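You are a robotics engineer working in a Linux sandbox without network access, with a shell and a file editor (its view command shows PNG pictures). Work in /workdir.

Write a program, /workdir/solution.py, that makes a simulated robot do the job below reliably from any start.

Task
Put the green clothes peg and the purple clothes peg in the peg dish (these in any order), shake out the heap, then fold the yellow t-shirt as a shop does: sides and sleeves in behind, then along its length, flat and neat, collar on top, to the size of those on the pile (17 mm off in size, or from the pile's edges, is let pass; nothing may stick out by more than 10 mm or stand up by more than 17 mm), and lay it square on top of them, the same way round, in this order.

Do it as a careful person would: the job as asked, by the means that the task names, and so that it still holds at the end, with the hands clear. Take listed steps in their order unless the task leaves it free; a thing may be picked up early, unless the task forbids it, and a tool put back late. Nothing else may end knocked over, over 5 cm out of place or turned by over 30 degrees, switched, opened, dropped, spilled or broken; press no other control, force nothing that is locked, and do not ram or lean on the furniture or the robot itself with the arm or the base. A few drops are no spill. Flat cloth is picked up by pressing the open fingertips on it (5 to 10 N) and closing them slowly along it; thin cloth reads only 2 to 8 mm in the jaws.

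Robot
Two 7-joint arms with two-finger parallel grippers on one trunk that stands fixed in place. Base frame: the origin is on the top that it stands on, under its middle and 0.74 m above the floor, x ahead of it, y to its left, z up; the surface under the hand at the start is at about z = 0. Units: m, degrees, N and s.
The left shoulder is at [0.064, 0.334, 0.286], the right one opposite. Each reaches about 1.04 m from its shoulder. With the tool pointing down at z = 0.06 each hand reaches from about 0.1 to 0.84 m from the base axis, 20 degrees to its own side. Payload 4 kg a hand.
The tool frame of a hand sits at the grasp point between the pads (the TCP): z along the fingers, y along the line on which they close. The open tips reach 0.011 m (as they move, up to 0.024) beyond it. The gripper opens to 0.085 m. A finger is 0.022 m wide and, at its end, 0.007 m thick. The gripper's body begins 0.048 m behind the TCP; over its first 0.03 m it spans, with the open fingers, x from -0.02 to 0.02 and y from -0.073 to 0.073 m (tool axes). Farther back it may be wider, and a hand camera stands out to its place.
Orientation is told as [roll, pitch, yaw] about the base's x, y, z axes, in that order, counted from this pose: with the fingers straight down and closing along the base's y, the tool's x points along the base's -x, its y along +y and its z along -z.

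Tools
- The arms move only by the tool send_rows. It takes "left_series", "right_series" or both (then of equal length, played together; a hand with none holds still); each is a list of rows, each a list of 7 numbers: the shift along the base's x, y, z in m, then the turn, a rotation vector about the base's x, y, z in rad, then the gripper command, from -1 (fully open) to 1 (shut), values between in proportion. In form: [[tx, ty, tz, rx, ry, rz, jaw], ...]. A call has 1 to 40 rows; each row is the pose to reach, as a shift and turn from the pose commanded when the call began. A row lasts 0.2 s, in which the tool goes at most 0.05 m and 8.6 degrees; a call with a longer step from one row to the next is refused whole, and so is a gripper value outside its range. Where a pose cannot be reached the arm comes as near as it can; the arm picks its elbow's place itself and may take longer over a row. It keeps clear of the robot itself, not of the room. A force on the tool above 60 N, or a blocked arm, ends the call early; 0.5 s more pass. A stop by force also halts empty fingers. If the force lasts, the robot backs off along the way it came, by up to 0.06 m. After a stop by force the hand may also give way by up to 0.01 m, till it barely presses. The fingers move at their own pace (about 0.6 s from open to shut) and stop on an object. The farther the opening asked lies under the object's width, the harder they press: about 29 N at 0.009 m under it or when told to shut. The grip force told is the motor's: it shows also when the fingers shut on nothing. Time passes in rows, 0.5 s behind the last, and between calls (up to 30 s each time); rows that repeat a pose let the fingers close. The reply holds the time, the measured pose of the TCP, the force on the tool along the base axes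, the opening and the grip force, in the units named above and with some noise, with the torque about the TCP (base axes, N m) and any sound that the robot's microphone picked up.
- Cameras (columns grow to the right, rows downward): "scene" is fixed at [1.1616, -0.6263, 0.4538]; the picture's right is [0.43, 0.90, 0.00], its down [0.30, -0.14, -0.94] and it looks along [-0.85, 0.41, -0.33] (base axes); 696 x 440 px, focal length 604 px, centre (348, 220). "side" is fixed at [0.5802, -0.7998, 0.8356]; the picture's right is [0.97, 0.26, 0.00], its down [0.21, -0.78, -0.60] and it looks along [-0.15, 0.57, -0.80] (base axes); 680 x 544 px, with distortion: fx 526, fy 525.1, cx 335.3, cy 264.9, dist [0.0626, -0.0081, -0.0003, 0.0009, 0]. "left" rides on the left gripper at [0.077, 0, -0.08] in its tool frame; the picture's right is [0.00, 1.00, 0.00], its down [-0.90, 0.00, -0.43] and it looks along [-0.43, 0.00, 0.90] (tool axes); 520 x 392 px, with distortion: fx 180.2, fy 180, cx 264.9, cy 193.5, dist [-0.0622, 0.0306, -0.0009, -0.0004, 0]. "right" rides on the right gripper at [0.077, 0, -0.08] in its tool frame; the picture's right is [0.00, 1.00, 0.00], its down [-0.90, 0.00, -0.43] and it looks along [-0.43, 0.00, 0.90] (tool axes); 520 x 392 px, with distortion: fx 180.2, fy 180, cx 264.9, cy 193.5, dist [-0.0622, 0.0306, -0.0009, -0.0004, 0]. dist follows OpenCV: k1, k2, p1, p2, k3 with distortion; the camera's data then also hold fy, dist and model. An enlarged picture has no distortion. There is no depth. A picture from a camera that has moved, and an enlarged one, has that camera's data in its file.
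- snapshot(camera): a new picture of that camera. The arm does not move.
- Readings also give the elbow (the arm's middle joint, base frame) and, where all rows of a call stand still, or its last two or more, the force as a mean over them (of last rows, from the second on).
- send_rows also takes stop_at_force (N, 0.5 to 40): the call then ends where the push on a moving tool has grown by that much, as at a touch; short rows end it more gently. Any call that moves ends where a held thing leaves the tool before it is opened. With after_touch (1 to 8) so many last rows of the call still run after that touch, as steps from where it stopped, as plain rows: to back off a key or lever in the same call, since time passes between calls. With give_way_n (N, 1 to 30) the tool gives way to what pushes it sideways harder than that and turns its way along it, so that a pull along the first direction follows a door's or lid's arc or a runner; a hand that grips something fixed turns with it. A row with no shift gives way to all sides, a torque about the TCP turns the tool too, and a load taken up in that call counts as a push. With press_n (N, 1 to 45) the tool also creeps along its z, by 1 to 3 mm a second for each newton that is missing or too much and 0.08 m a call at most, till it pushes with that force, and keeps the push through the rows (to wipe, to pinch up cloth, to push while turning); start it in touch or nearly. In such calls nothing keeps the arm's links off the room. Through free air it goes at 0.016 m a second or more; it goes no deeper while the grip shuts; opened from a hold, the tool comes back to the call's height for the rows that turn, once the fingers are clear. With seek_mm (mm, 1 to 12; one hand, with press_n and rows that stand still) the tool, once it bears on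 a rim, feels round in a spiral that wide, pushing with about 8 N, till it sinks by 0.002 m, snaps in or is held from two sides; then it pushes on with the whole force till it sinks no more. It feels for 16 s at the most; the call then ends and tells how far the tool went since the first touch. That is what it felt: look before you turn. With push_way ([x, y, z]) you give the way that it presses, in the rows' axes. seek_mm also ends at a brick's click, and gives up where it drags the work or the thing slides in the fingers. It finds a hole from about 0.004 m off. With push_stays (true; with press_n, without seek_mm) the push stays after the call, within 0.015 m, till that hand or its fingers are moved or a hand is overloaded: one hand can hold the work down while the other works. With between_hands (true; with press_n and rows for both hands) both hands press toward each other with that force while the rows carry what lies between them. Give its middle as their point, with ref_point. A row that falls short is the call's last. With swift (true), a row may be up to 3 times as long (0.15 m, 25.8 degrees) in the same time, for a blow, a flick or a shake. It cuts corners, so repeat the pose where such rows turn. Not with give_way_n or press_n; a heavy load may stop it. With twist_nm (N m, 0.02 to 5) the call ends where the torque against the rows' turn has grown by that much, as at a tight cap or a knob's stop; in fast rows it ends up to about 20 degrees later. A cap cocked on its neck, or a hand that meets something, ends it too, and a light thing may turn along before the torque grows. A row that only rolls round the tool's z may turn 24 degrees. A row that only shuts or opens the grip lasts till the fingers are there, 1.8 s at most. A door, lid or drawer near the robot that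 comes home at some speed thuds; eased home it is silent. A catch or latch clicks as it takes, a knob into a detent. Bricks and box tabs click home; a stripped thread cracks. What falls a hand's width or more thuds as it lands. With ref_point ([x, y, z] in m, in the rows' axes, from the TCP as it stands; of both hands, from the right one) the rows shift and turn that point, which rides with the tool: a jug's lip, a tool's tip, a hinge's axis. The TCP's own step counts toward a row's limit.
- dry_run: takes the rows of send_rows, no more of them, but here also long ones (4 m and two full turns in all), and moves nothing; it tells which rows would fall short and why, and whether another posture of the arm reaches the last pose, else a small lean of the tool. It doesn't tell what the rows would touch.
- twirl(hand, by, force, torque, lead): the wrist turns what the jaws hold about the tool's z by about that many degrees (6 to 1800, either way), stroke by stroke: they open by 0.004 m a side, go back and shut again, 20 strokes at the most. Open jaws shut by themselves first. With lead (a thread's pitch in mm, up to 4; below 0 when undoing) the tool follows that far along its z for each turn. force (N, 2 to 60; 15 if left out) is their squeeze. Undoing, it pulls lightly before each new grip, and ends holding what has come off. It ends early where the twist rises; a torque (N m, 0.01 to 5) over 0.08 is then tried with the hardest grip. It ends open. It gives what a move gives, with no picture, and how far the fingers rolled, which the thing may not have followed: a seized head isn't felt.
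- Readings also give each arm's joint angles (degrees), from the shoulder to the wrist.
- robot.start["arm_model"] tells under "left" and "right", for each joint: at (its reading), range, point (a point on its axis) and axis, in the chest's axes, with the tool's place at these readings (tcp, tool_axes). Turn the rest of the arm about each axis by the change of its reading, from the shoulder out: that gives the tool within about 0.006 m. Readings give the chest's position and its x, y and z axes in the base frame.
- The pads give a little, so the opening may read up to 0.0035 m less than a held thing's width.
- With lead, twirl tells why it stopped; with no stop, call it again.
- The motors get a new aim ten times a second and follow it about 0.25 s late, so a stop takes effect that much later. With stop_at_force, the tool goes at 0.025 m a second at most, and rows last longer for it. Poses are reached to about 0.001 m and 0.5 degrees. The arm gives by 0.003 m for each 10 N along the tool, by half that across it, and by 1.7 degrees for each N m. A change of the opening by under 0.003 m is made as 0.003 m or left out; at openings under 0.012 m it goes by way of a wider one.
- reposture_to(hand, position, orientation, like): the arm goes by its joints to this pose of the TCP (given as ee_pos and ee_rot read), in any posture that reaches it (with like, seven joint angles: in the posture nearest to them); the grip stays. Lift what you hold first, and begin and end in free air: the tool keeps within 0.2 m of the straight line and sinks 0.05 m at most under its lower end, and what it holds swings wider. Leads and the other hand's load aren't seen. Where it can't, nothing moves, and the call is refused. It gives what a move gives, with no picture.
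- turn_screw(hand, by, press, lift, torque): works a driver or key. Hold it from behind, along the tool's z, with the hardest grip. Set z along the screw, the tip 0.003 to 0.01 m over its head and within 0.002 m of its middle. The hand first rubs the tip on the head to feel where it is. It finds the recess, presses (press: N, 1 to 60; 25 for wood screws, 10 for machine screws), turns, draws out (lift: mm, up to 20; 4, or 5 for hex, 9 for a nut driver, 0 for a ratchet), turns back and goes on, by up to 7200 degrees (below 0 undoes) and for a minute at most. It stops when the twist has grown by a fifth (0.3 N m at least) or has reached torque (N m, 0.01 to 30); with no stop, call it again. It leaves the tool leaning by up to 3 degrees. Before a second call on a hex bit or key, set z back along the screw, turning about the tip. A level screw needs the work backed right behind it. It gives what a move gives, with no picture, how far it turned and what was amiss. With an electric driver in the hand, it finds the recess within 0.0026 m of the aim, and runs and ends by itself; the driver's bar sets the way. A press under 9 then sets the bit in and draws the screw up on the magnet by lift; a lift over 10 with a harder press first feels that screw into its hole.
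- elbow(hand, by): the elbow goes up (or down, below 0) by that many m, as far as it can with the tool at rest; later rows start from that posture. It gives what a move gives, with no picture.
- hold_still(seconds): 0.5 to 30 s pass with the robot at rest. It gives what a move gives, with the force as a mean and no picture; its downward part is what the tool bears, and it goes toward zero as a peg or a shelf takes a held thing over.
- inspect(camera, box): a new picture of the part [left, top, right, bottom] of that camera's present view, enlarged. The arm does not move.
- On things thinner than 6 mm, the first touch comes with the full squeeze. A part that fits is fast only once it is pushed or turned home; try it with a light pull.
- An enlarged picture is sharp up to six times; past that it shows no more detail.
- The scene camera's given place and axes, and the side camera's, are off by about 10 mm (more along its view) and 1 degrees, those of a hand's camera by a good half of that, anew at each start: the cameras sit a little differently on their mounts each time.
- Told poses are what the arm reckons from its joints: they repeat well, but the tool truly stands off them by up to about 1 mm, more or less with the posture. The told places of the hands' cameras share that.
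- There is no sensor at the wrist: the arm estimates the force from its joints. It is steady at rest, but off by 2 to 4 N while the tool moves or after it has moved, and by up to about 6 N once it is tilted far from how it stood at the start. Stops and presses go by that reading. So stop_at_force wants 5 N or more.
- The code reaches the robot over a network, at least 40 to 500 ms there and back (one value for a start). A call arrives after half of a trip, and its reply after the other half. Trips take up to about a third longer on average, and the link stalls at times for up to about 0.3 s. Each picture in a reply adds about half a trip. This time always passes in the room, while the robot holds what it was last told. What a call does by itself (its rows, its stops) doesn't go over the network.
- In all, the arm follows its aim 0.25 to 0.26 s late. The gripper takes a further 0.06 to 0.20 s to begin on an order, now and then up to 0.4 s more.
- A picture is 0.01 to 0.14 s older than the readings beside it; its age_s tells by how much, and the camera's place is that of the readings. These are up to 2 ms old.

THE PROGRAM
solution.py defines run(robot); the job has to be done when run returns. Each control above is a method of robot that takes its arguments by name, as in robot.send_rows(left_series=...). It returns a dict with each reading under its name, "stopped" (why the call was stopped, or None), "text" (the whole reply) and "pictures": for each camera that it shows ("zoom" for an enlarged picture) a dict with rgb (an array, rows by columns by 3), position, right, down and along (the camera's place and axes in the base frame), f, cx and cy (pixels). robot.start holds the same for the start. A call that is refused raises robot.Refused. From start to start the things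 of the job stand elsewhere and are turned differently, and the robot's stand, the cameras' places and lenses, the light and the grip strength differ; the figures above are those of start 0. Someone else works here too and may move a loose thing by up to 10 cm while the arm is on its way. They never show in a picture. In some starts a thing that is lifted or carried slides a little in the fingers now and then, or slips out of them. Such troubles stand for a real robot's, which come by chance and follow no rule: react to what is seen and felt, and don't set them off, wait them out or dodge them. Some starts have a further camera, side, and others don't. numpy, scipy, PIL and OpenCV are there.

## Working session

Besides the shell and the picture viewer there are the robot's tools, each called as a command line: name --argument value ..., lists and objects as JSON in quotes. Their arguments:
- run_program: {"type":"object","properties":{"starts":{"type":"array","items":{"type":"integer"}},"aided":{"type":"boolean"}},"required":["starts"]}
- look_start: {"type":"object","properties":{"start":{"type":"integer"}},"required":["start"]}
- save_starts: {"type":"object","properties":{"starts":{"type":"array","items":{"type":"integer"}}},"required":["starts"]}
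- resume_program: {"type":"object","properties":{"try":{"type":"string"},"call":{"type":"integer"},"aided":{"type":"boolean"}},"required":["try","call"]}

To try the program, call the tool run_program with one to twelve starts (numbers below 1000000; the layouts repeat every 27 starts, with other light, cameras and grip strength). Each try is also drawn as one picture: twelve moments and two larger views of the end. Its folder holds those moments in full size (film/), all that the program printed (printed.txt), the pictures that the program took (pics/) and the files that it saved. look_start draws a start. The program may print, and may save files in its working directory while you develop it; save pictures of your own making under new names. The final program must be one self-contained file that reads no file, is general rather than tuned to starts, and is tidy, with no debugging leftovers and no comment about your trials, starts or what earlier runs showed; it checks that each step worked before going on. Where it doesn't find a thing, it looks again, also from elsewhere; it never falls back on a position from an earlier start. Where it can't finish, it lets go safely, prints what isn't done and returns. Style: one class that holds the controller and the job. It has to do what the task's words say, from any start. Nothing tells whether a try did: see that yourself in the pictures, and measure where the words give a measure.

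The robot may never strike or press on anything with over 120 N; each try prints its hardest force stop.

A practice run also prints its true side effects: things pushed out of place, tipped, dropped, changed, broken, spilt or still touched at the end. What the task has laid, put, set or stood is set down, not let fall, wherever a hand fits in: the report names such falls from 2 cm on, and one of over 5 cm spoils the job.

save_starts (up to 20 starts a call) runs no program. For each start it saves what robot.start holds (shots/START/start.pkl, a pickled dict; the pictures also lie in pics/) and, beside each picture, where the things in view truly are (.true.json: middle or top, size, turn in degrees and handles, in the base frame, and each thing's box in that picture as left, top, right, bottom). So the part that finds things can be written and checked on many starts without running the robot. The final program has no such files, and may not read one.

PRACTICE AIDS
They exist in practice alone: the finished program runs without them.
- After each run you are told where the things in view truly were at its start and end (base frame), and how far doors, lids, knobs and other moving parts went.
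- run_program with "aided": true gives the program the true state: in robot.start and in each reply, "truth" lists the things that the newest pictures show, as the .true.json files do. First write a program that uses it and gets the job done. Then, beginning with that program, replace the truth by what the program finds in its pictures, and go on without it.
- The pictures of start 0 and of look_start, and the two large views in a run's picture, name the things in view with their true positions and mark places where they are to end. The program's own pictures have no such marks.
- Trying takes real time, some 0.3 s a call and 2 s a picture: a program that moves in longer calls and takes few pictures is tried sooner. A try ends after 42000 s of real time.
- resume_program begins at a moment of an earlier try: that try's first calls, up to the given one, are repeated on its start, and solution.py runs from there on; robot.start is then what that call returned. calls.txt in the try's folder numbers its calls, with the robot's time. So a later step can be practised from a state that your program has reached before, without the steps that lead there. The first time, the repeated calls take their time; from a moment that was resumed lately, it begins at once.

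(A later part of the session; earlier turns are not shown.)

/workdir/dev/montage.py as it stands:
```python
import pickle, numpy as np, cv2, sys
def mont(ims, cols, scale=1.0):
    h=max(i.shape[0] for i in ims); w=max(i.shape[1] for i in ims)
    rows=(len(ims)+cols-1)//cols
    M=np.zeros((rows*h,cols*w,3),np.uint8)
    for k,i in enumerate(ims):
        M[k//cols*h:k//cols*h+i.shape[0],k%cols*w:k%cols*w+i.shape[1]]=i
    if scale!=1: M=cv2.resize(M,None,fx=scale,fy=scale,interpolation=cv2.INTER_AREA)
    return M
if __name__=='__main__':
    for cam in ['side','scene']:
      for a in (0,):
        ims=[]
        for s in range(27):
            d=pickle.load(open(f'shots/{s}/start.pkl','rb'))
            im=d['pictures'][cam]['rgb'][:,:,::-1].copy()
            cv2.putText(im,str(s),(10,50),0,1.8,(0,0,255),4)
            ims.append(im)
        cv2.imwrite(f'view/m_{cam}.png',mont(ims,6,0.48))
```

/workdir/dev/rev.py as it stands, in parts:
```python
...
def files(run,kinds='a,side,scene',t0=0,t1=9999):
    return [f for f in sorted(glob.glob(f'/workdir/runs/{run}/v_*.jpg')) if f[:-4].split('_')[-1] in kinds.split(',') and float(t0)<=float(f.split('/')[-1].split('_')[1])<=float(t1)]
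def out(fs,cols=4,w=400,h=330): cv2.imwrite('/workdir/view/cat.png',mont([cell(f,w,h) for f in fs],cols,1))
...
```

View /workdir/view/cat.png

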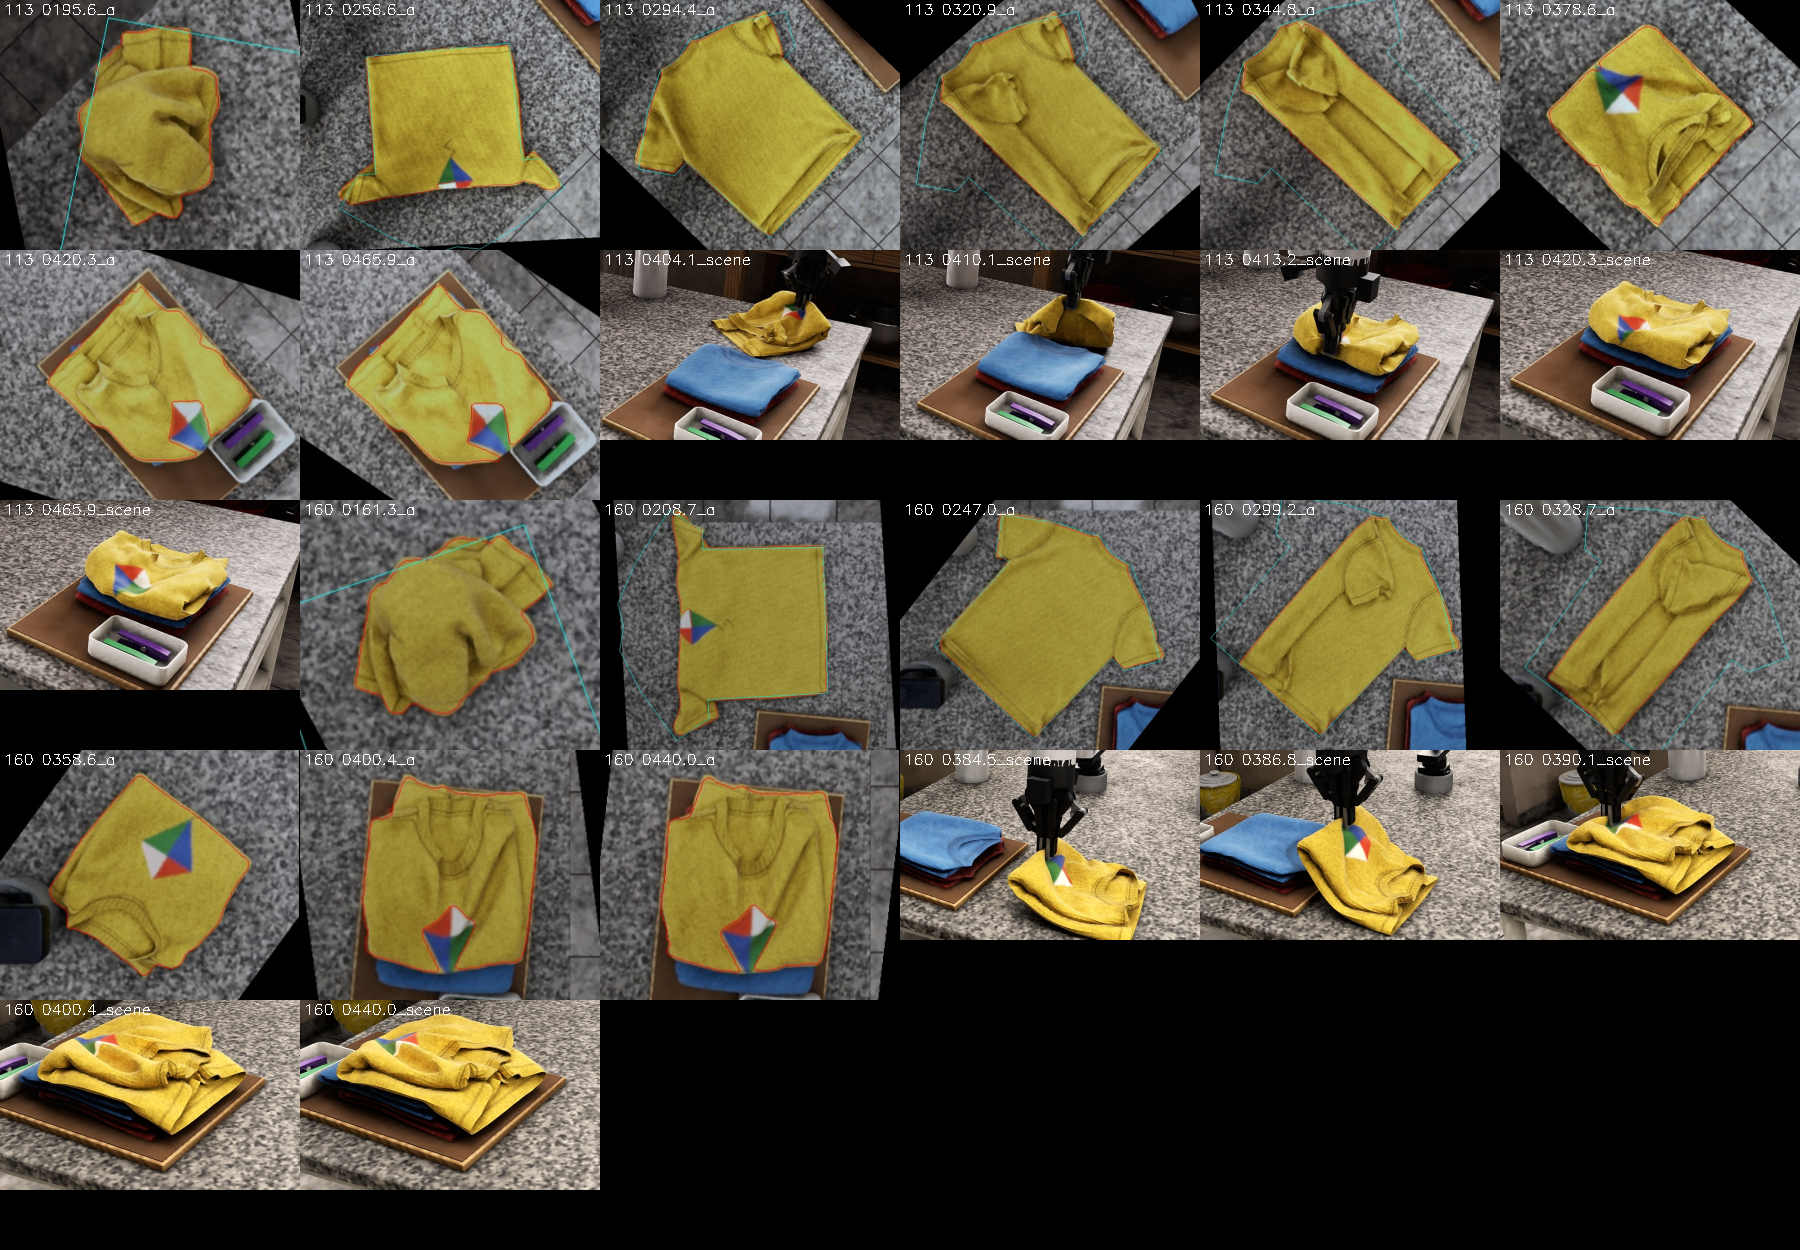

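```bash
cd /workdir; W=150 dev/lg 012_start16 012_start49 012_start94 | cut -c1-330; python3 - <<'E'
import sys; sys.path.insert(0,'/workdir/dev')
from rev import *
fs=[]
for r in ('012_start16','012_start49','012_start94'):
    a=files(r,'a'); fs+=a[:10]
out(fs,6,300,250)
E
```

```text
== 012_start16
[664s t=147.7] shirt [ 0.5128 -0.0677 266.474 ] body [0.0836 0.2739 0.2841] sleeves 0.23918348332986006 0.26538128243427545 hem False up False [(2.58,
[677s t=147.7] lay 0.9203012375106722 [([ 0.6397, -0.1692, 171.6377]), ([ 0.4499, -0.1455, -8.3623])] [ 0.226 -0.0268 -15. ]
[715s t=161.5] edge left 0.03590812337379393 -0.028
[743s t=166.8] shirt [ 0.5121 -0.0673 266.2955] body [0.0848 0.2735 0.2832] sleeves 0.23859445686286027 0.26552098705899235 hem False up False [(2.57,
[750s t=166.8] lay 0.9197982306306498 [([ 0.6391, -0.1696, 171.707 ]), ([ 0.4501, -0.1462, -8.293 ])] [ 0.226 -0.0268 -15. ]
[787s t=179.9] edge left 0.035912035760517366 -0.028
[813s t=185.2] shirt [ 0.5119 -0.0672 266.4108] body [0.0847 0.2735 0.2832] sleeves 0.23846631127253404 0.26510818303428196 hem True up False [(2.45, 
[821s t=185.2] lay 2.706373289628856 [([ 0.4626, -0.178 , 53.004 ]), ([ 0.6455, -0.1595, 109.6144])] [ 0.2681 -0.201 75. ]
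[870s t=199.9] edge left -0.023008746687702728 -0.024
[872s t=199.9] edge right -0.02441597873925354 -0.024
[1720s t=213.4] span 0.298
[2167s t=226.7] shirt [ 0.1786 -0.0527 296.2682] body [0.0464 0.2205 0.2776] sleeves 0.11631645435823458 0.2782443809940054 hem True up False [(1.42, 
[2172s t=226.7] lay 2.605924814468073 [([ 0.4034, -0.1887, 218.6924]), ([ 0.2256, 0.022 , 243.1531])] [ 0.33 -0.2191 90. ]
[2207s t=238.7] edge left -0.02413384387105655 -0.024
[2209s t=238.7] edge right -0.022486798869578193 -0.024
[2563s t=250.1] span 0.29800000000000004
[2807s t=265.0] shirt [ 0.2537 -0.0577 294.5697] body [0.0406 0.2202 0.2471] sleeves 0.12103418344307493 0.21802411544056738 hem True up False [(2.24,
[2813s t=265.0] lay 2.587521622571025 [([ 0.4651, -0.2315, 191.6302]), ([ 0.385 , 0.0523, 179.5808])] [ 0.33 -0.2191 90. ]
[2840s t=276.5] edge left -0.025028599473469623 -0.024
[2842s t=276.5] edge right -0.024140546012525875 -0.024
[3151s t=288.3] span 0.29800000000000004
[3406s t=303.9] shirt [ 0.1304 -0.1218 16.6187] body [0.0045 0.0838 0.1001] sleeves 0.007965909241966891 0.06629525358426096 hem True up False [(1.4, 
[3417s t=303.9] lay 3.6445179464461503 [([ 0.1357, -0.0069, 13.0246]), ([ 0.187 , -0.2475, 11.9871])] [ 0.2681 -0.201 75. ]
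[3464s t=321.2] edge left -0.023084397821977083 -0.024
[3466s t=321.2] edge right -0.020247223705447428 -0.024
[3892s t=333.1] span 0.2897074514081271
[4265s t=345.6] shirt [ 0.2531 -0.2336 77.2994] body [0.0025 0.0121 0.0187] sleeves 0.051791372192718635 0.057453373919625246 hem True up False [(1.17
[4269s t=345.6] lay 2.532423663767617 [([ 0.1406, -0.1801, 75.3314]), ([ 0.3917, -0.2399, 77.4216])] [ 0.2681 -0.201 75. ]
[4297s t=356.9] edge left -0.02499035489343381 -0.024
[4298s t=356.9] edge right -0.023431954912635486 -0.024
[4615s t=368.2] span 0.298
[4930s t=381.6] shirt [ 0.2534 -0.2515 78.2359] body [0.0047 0.0126 0.0153] sleeves 0.05045765447656327 0.04271365446973318 hem True up False [(2.33, 
[4934s t=381.6] lay 2.5369519970180128 [([ 0.126 , -0.1877, 79.8883]), ([ 0.4011, -0.259 , 70.2535])] [ 0.2681 -0.201 75. ]
[4970s t=392.4] edge left -0.023978350618552947 -0.024
[4971s t=392.4] edge right -0.023674679076139835 -0.024
[5216s t=404.0] span 0.298
[5608s t=418.4] shirt [ 0.2588 -0.2433 80.162 ] body [0.0045 0.0158 0.0187] sleeves 0.04819302234723248 0.04232823098383877 hem False up False [(2.59,
[5608s t=418.4] fold 0.5413158854699427 [([ 0.1252, -0.1847, -9.838 ]), ([ 0.146, 0.095, -9.838])]
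[5639s t=425.1] edge left -0.01794604965617181 -0.022
[5640s t=425.1] edge right -0.01893134457542946 -0.022
[6012s t=445.0] side -1 -0.088 [ 0.2648 -0.248 81.0089] [[-0.0886, 0.1559], [-0.0947, 0.1567], [-0.0938, 0.1603], [-0.0934, 0.2112], [-0.0939, 0.1946]
[6012s t=445.0] fold 0.1807393653813331 [([ 0.4022, -0.2497, 171.0089]), ([ 0.4857, -0.0057, 171.0089])]
[6030s t=451.8] edge left -0.024692817635695002 -0.022
[6032s t=451.8] edge right -0.02084821798606233 -0.022
[6304s t=470.7] side 1 0.08645534201018959 [ 0.2573 -0.248 80.0944] [[-0.0976, 0.066], [-0.1092, 0.0782], [-0.109, 0.0787], [-0.1086, 0.0801], [-0.103
[6305s t=470.7] fold 0.5883284244786542 [([ 0.2437, 0.1513, 260.0944]), ([ 0.3793, 0.1375, 260.0944])]
[6334s t=481.3] edge left -0.038168679973418294 -0.038
[6335s t=481.3] edge right -0.03405628426536466 -0.038
[6496s t=495.7] fold 0.5728702568068376 [([ 0.243 , 0.1477, 260.0944]), ([ 0.3808, 0.1463, 260.0944])]
[6524s t=505.8] edge left -0.04013886471149708 -0.038
[6525s t=505.8] edge right -0.03405628426536466 -0.038
[6666s t=521.0] fold 0.5719789883589347 [([ 0.2428, 0.1461, 260.0944]), ([ 0.3811, 0.1477, 260.0944])]
[6701s t=531.8] edge left -0.03996683847960101 -0.038
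[6703s t=531.8] edge right -0.03307119189632528 -0.038
[3892s t=333.1] draw_out 2 l [0.242, 0.278, 0.47, 5.822, -1.452, 165.991, 0.0] F[3.9, -0.9, -0.3] g0.0023 r [0.53, 0.201, 0.47, 25.171, 24.299, 164.954, 0.0] F[-2.3, 1.3, -1.3] g0.0013 SHORT stopped in row 2 (right hand): the force on the tool changed by as much as was asked; the commanded pose now lies on the row's line, as far
== 012_start49
[664s t=150.7] shirt [ 0.4812 0.3011 292.7458] body [0.0831 0.2783 0.2869] sleeves 0.23890185611946274 0.2694197842610877 hem True up False [(2.43, 0.
[678s t=150.7] lay 2.80137679850358 [([ 0.4794, 0.1854, 77.9731]), ([ 0.6409, 0.2722, 136.7885])] [ 0.2581 -0.171 75. ]
[719s t=163.6] edge left -0.02416233253383662 -0.024
[721s t=163.6] edge right -0.025348532112304718 -0.024
[1574s t=175.1] span 0.298
[2030s t=188.9] shirt [ 0.3374 -0.0183 237.0144] body [0.0262 0.2367 0.2636] sleeves 0.22556463041245228 0.14476643267563258 hem True up False [(1.19,
[2038s t=188.9] lay 3.049762686042149 [([ 0.3988, -0.1603, 223.7546]), ([ 0.2139, 0.0337, 242.6543])] [ 0.2581 -0.171 75. ]
[2078s t=203.3] edge left -0.025972539801030106 -0.024
[2080s t=203.3] edge right -0.022714286860708702 -0.024
[2429s t=211.9] span 0.2748735768541258
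[2565s t=223.5] shirt [ 0.2195 0.108 256.7015] body [0.1461 0.2692 0.2761] sleeves 0.2213432826233087 0.3047533156622192 hem False up True [(2.6, 0.29
[2571s t=223.5] lay 0.6387481299267778 [([ 0.332 , 0.0568, -135.6062]), ([ 0.2246, -0.0526, 44.3938])] [ 0.2168 -0.234 75. ]
[2629s t=235.8] edge left -0.03251012838073251 -0.028
[2631s t=235.8] edge right -0.024724907709334863 -0.028
[2825s t=245.2] shirt [ 0.2152 0.0996 265.0356] body [0.1353 0.2553 0.2592] sleeves 0.21222810419872915 0.28595793964814287 hem False up True [(2.64, 
[2835s t=245.2] lay 0.8743581066163597 [([ 0.324 , -0.0512, 129.7056]), ([ 0.221 , 0.0729, -50.2944])] [ 0.4742 0.0189 120. ]
[2879s t=261.3] edge left -0.026885916166183042 -0.028
[2880s t=261.3] edge right -0.034057311275155606 -0.028
[3083s t=267.9] span 0.18819373553368682
[3228s t=276.7] shirt [ 0.382 0.0113 161.0052] body [0.1045 0.2348 0.2428] sleeves 0.2203002274829418 0.2548921447912474 hem True up True [(2.36, 0.30
[3232s t=276.7] lay 2.716923537866518 [([ 0.2085, 0.0363, -14.2235]), ([ 0.3608, 0.0112, 219.8177])] [ 0.2581 -0.171 75. ]
[3307s t=304.4] edge left -0.018820577295378487 -0.024
[3308s t=304.4] edge right -0.02159823913524542 -0.024
[3745s t=316.1] span 0.23125703069399503
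[4114s t=330.9] shirt [ 0.444 -0.107 160.862] body [0.0213 0.0838 0.0985] sleeves 0.09403172517306055 0.06065506375252101 hem True up False [(2.38, 0.
[4121s t=330.9] lay 3.1614157253476756 [([ 0.4325, 0.021 , -75.5208]), ([ 0.2234, 0.1444, 227.8817])] [ 0.5371 0.2196 -150. ]
[4161s t=343.8] edge left -0.024966282497802868 -0.024
[4163s t=343.8] edge right -0.02573800882878793 -0.024
[4590s t=354.5] span 0.298
[4995s t=370.1] shirt [ 0.3445 0.3326 286.205 ] body [0.0319 0.06 0.0686] sleeves 0.029877623451839527 0.06175814819274156 hem True up False [(1.41, 0
[5000s t=370.1] lay 3.4729560129906942 [([ 0.4863, 0.3526, -73.4344]), ([ 0.2893, 0.2608, -62.461 ])] [ 0.2604 -0.0471 60. ]
[5056s t=387.2] edge left -0.022979504685991855 -0.024
[5057s t=387.2] edge right -0.0210844163414411 -0.024
[5359s t=399.9] span 0.26223213942360035
[5809s t=415.4] shirt [ 0.2394 -0.0671 55.3824] body [0.0037 0.0174 0.0367] sleeves 0.047020384212331366 0.07095572791980384 hem True up False [(1.31,
[5815s t=415.4] lay 2.6887043143604643 [([ 0.1694, 0.0095, 59.4921]), ([ 0.3654, -0.1265, 52.3107])] [ 0.2581 -0.171 75. ]
[5848s t=428.1] edge left -0.023676972094664326 -0.024
[5850s t=428.1] edge right -0.024457567010727505 -0.024
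[6073s t=439.3] span 0.27684300076076224
[6286s t=452.9] shirt [ 0.2411 -0.2022 75.3245] body [0.0019 0.0109 0.027 ] sleeves 0.05137325645761788 0.06210559045453992 hem True up False [(1.51, 
[6289s t=452.9] lay 2.6476066018043567 [([ 0.148 , -0.1504, 74.6278]), ([ 0.3781, -0.213 , 74.5125])] [ 0.2581 -0.171 75. ]
[6314s t=464.2] edge left -0.024828035620640697 -0.024
[6315s t=464.2] edge right -0.02708771003756182 -0.024
[6554s t=477.5] span 0.280980390338514
[2356s t=209.8] draw_out 13 l [0.369, 0.186, 0.411, 4.407, -0.909, 93.203, 0.0] F[-0.5, -1.4, 1.5] g0.0 r [0.299, -0.046, 0.411, 2.288, 3.875, 254.303, 0.0] F[-0.7, 1.1, -1.3] g0.0028 SHORT stopped in row 10 (left hand): the held thing left the tool; the commanded pose is now the measured one [[0.3017, 0.1323, 0.3377], [0.3417, 
[2429s t=211.9] move 9 l [0.436, 0.223, 0.47, 10.803, -0.422, 58.072, 0.0] F[-0.8, -2.6, 0.7] g0.0 r [0.266, 0.074, 0.47, 6.32, 12.827, 219.173, 0.0] F[1.4, 0.3, -0.5] g0.0028 SHORT [[0.416, 0.221, 0.4945], [0.2719, -0.0148, 0.495]] ['left_joint angles: [6.0, 5.2, -13.9, 67.1, 2.8, 100.7, 89.4]', 'right_joint angles: [175.2, -15
[2446s t=212.7] draw_out 11 l [0.503, 0.235, 0.47, 23.52, 7.67, 4.026, 0.0] F[-0.3, -1.8, 0.3] g0.0 r [0.249, 0.304, 0.47, 16.58, 39.053, 165.126, 0.0] F[-1.3, 0.4, -0.7] g0.0028 SHORT [[0.4226, 0.2211, 0.4933], [0.2721, -0.0051, 0.4964]] ['left_joint angles: [6.2, 5.2, -14.5, 67.5, 4.2, 99.2, 94.8]', 'right_joint angles: [175.6
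[2470s t=213.7] draw_out 15 l [0.473, 0.125, 0.33, 10.453, 3.409, 4.026, 0.0] F[0.6, -0.8, 1.9] g0.0 r [0.219, 0.193, 0.33, 7.54, 18.001, 165.126, 0.0] F[0.1, 1.1, -1.1] g0.0028 SHORT [[0.4294, 0.2224, 0.492], [0.2714, 0.0032, 0.4968]] ['left_joint angles: [6.1, 4.9, -15.0, 68.4, 5.4, 97.3, 101.0]', 'right_joint angles: [174.8, 
[2489s t=214.6] move 15 l [0.473, 0.125, 0.33, 10.453, 3.409, 4.026, 0.0] F[0.8, -2.2, 0.3] g0.0 r [0.219, 0.193, 0.33, 7.54, 18.001, 165.126, 0.0] F[0.0, 0.9, -1.4] g0.0028 SHORT [[0.4325, 0.2224, 0.4896], [0.2722, 0.0124, 0.4983]] ['left_joint angles: [6.1, 5.0, -15.2, 68.8, 6.0, 96.6, 103.5]', 'right_joint angles: [175.6, -16
[2504s t=215.3] move 15 l [0.473, 0.125, 0.33, 10.453, 3.409, 4.026, 0.0] F[0.4, -1.7, 0.8] g0.0 r [0.219, 0.193, 0.33, 7.54, 18.001, 165.126, 0.0] F[0.1, 0.0, -1.1] g0.0028 SHORT [[0.4355, 0.2233, 0.4896], [0.2723, 0.0144, 0.498]] ['left_joint angles: [6.2, 4.7, -15.4, 69.3, 6.7, 95.6, 105.2]', 'right_joint angles: [175.3, -16.
[2991s t=264.9] pinch 5 l [0.22, 0.074, 0.002, 0.0, 0.0, 219.706, 0.0] F[0.2, -1.9, 9.1] g0.0276 r [0.325, -0.052, 0.002, 0.0, 0.0, 219.706, 0.0] F[-0.2, 2.3, 9.8] g0.0276 SHORT [[0.2122, 0.0831, 0.0273], [0.3376, -0.0656, 0.0274]] ['left_joint angles: [50.1, 32.5, -11.1, 135.7, 28.0, 13.4, -126.5]', 'right_joint angles: [175.1,
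[3052s t=266.9] draw_out 10 l [0.274, 0.186, 0.33, 0.0, 0.0, 186.947, 0.0] F[0.6, -2.4, -1.3] g0.0 r [0.292, 0.035, 0.33, 0.604, 3.375, 186.947, 0.0] F[-0.6, 1.8, 1.9] g0.0028 SHORT [[0.2152, 0.0888, 0.0582], [0.3372, -0.0657, 0.0354]] ['left_joint angles: [42.7, 27.5, -18.7, 134.3, 24.3, 21.3, -120.6]', 'right_joint angles: [17
[3083s t=267.9] move 10 l [0.274, 0.186, 0.33, 0.0, 0.0, 186.947, 0.0] F[0.4, -0.8, 0.4] g0.0 r [0.292, 0.035, 0.33, 0.604, 3.375, 186.947, 0.0] F[-0.4, 0.5, -1.0] g0.0028 SHORT [[0.22, 0.0924, 0.097], [0.3341, -0.0579, 0.0757]] ['left_joint angles: [34.2, 21.6, -27.4, 132.4, 20.7, 29.4, -114.5]', 'right_joint angles: [175.5, -6
[3108s t=268.8] draw_out 13 l [0.38, 0.357, 0.42, 0.0, 0.0, 120.006, 0.0] F[-0.6, -1.4, 0.7] g0.0 r [0.228, 0.269, 0.42, 4.39, 16.393, 120.006, 0.0] F[0.9, 0.0, -1.2] g0.0028 SHORT [[0.2319, 0.1124, 0.1238], [0.3348, -0.0564, 0.078]] ['left_joint angles: [22.1, 17.3, -35.7, 131.8, 18.2, 34.6, -100.3]', 'right_joint angles: [175.
[3140s t=269.8] draw_out 14 l [0.392, 0.338, 0.307, 0.0, 0.0, 120.006, 0.0] F[0.3, -1.7, -0.1] g0.0 r [0.239, 0.249, 0.307, -5.144, 8.907, 120.006, 0.0] F[1.1, 2.4, -1.7] g0.0028 SHORT [[0.2434, 0.1316, 0.141], [0.3342, -0.0541, 0.0822]] ['left_joint angles: [11.2, 14.7, -42.2, 131.2, 16.2, 38.2, -87.1]', 'right_joint angles: [1
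[3156s t=270.6] move 14 l [0.392, 0.338, 0.307, 0.0, 0.0, 120.006, 0.0] F[0.2, -2.0, 1.1] g0.0 r [0.239, 0.249, 0.307, -5.144, 8.907, 120.006, 0.0] F[0.4, 1.6, -1.4] g0.0028 SHORT [[0.2495, 0.1405, 0.1501], [0.3342, -0.0532, 0.0828]] ['left_joint angles: [7.4, 13.2, -43.8, 130.4, 14.7, 40.4, -79.9]', 'right_joint angles: [175.5,
[3178s t=271.3] move 14 l [0.392, 0.338, 0.307, 0.0, 0.0, 120.006, 0.0] F[0.9, -2.2, 0.2] g0.0 r [0.239, 0.249, 0.307, -5.144, 8.907, 120.006, 0.0] F[0.6, 1.7, 1.1] g0.0028 SHORT [[0.2517, 0.1451, 0.1547], [0.3345, -0.0514, 0.085]] ['left_joint angles: [5.3, 12.3, -44.5, 130.2, 13.6, 41.3, -76.2]', 'right_joint angles: [175.3, -
[3257s t=287.1] go 24 l [0.375, 0.023, 0.08, 0.0, 0.0, 129.818, 0.034] F[1.1, -0.2, 0.1] g0.0423 r [0.191, 0.041, 0.08, 0.0, 0.0, 255.776, 0.034] F[-1.0, 1.3, -0.3] g0.0329 SHORT [[0.3624, 0.0892, 0.1792], [0.2175, -0.0641, 0.1884]] ['left_joint angles: [13.2, 23.4, -33.7, 107.6, 15.6, 53.9, -14.9]', 'right_joint angles: [175.3,
[3745s t=316.1] draw_out 4 l [0.52, 0.231, 0.47, 16.668, -3.191, 124.161, 0.0] F[-2.8, -0.8, 0.5] g0.0035 r [0.232, 0.308, 0.47, -1.083, 32.293, 250.12, 0.0] F[1.3, 0.2, 0.5] g0.0021 SHORT stopped in row 3 (left hand): the force on the tool changed by as much as was asked; the commanded pose now lies on the row's line, as far al
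[5359s t=399.9] draw_out 3 l [0.359, 0.422, 0.47, 8.43, 0.971, 141.573, 0.0] F[2.1, -2.4, -0.6] g0.0021 r [0.617, 0.273, 0.47, 32.778, 37.062, 332.546, 0.0] F[-5.2, 2.8, 0.1] g0.0024 SHORT stopped in row 3 (left hand): the force on the tool changed by as much as was asked; the commanded pose now lies on the row's line, as far al
[6073s t=439.3] draw_out 2 l [0.232, 0.308, 0.47, 5.895, -1.118, 169.258, 0.0] F[3.3, -1.4, -0.3] g0.0024 r [0.52, 0.231, 0.47, 22.496, 30.56, 162.077, 0.0] F[-5.4, 2.6, -0.7] g0.0024 SHORT stopped in row 2 (left hand): the force on the tool changed by as much as was asked; the commanded pose now lies on the row's line, as far a
[6554s t=477.5] draw_out 2 l [0.232, 0.308, 0.47, 5.792, -1.567, 164.858, 0.0] F[5.1, -1.5, -0.5] g0.0024 r [0.52, 0.231, 0.47, 21.051, 31.573, 164.742, 0.0] F[-6.1, 2.1, -0.8] g0.0024 SHORT stopped in row 2 (right hand): the force on the tool changed by as much as was asked; the commanded pose now lies on the row's line, as far
== 012_start94
[653s t=150.9] shirt [ 0.5847 0.2483 315.6302] body [0.0839 0.2748 0.2847] sleeves 0.23996197509248382 0.26598883464955575 hem True up False [(2.36, 0
[661s t=150.9] lay 1.9203710485590535 [([ 0.6352, 0.1394, 102.1554]), ([ 0.74 , 0.287 , 162.0216])] [ 0.5691 0.2291 -135. ]
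[700s t=165.0] edge left -0.024371440774104247 -0.024
[701s t=165.0] edge right -0.022694902990197927 -0.024
[1602s t=178.2] span 0.298
[2047s t=192.3] shirt [ 0.4803 0.0642 62.054 ] body [0.0424 0.2287 0.2654] sleeves 0.12517651830216056 0.2051640019776808 hem True up False [(2.17, 0.
[2052s t=192.3] lay 1.872654971172643 [([ 0.4385, 0.2875, 17.6616]), ([ 0.4956, 0.0458, 21.5016])] [ 0.4996 0.2571 -120. ]
[2085s t=204.4] edge left -0.02533860005784577 -0.024
[2087s t=204.4] edge right -0.02320382590622359 -0.024
[2486s t=216.1] span 0.29799999999999993
[2710s t=232.5] shirt [ 0.4625 0.1234 73.0477] body [0.0302 0.2615 0.2903] sleeves 0.17091418226794342 0.2401929219472505 hem False up False [(2.59, 0
[2717s t=232.5] lay 0.7371108275171926 [([ 0.6504, 0.1432, -166.6136]), ([ 0.3041, 0.0658, 13.3864])] [ 0.4232 0.144 -105. ]
[2754s t=245.6] edge left -0.028118569914637598 -0.028
[2755s t=245.6] edge right -0.027933813302292502 -0.028
[3076s t=259.2] span 0.45882525721105694
[3399s t=278.7] shirt [ 0.3589 -0.1344 77.5659] body [0.0025 0.1291 0.1369] sleeves 0.035073195631450255 0.06628283959140364 hem True up True [(0.69, 
[3402s t=278.7] lay 1.557480552664954 [([ 0.4962, -0.1356, 77.9544]), ([ 0.2263, -0.0824, 76.3413])] [ 0.5691 0.2291 -135. ]
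[3430s t=290.5] edge left -0.022086242581453867 -0.024
[3432s t=290.5] edge right -0.021724288776295862 -0.024
[3794s t=299.3] span 0.29800000000000004
[4217s t=313.4] shirt [ 0.6002 0.2552 225.4096] body [0.0025 0.0074 0.0192] sleeves 0.012461449004616659 0.027370550399059997 hem True up False [(0.47
[4217s t=313.4] fold 0.01690095271003595 [([ 0.6832, 0.1431, 135.4096]), ([ 0.5317, -0.1297, 135.4096])]
[4237s t=326.5] edge left -0.021924805536113895 -0.022
[4239s t=326.5] edge right -0.025434971142480205 -0.022
[4651s t=346.1] side -1 -0.088 [ 0.5995 0.2619 226.6627] [[-0.0932, 0.1559], [-0.0931, 0.1578], [-0.0903, 0.1595], [-0.0886, 0.2046], [-0.0881, 0.2206
[4651s t=346.1] fold 0.01524519649206165 [([ 0.488 , 0.3418, 316.6627]), ([ 0.2366, 0.1601, 316.6627])]
[4671s t=354.8] edge left -0.0191864313883983 -0.022
[4672s t=354.8] edge right -0.025568230254595144 -0.022
[5069s t=374.6] side 1 0.08908190969191043 [ 0.6111 0.2501 224.6373] [[-0.0797, 0.0999], [-0.0812, 0.1022], [-0.0843, 0.0982], [-0.0861, 0.0968], [-0.
[5070s t=374.6] fold 0.6393728845544236 [([ 0.3625, -0.0805, 404.6373]), ([ 0.275 , 0.0241, 404.6373])]
[5097s t=383.9] edge left -0.027598990111986223 -0.024
[5099s t=383.9] edge right -0.026140048774418858 -0.024
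[5234s t=396.9] fold 0.6279684459057091 [([ 0.3665, -0.0766, 404.6373]), ([ 0.2739, 0.0231, 404.6373])]
[5265s t=406.5] edge left -0.021942249176575102 -0.024
[5267s t=406.5] edge right -0.02402324653401116 -0.024
[5501s t=419.4] fold 0.6278848673947118 [([ 0.3663, -0.0768, 404.6373]), ([ 0.2742, 0.0234, 404.6373])]
[5540s t=428.8] edge left -0.023356434410427913 -0.024
[5542s t=428.8] edge right -0.024734814761309006 -0.024
[3076s t=259.2] draw_out 4 l [0.567, -0.247, 0.42, 23.187, -30.633, 75.782, 0.0] F[-0.9, -0.2, 1.8] g0.0024 r [0.103, -0.122, 0.42, 0.0, 0.0, 255.782, 0.0] F[0.5, 0.8, -1.4] g0.0028 SHORT stopped in row 4 (right hand): the force on the tool changed by as much as was asked; the commanded pose now lies on the row's line, as far al
```

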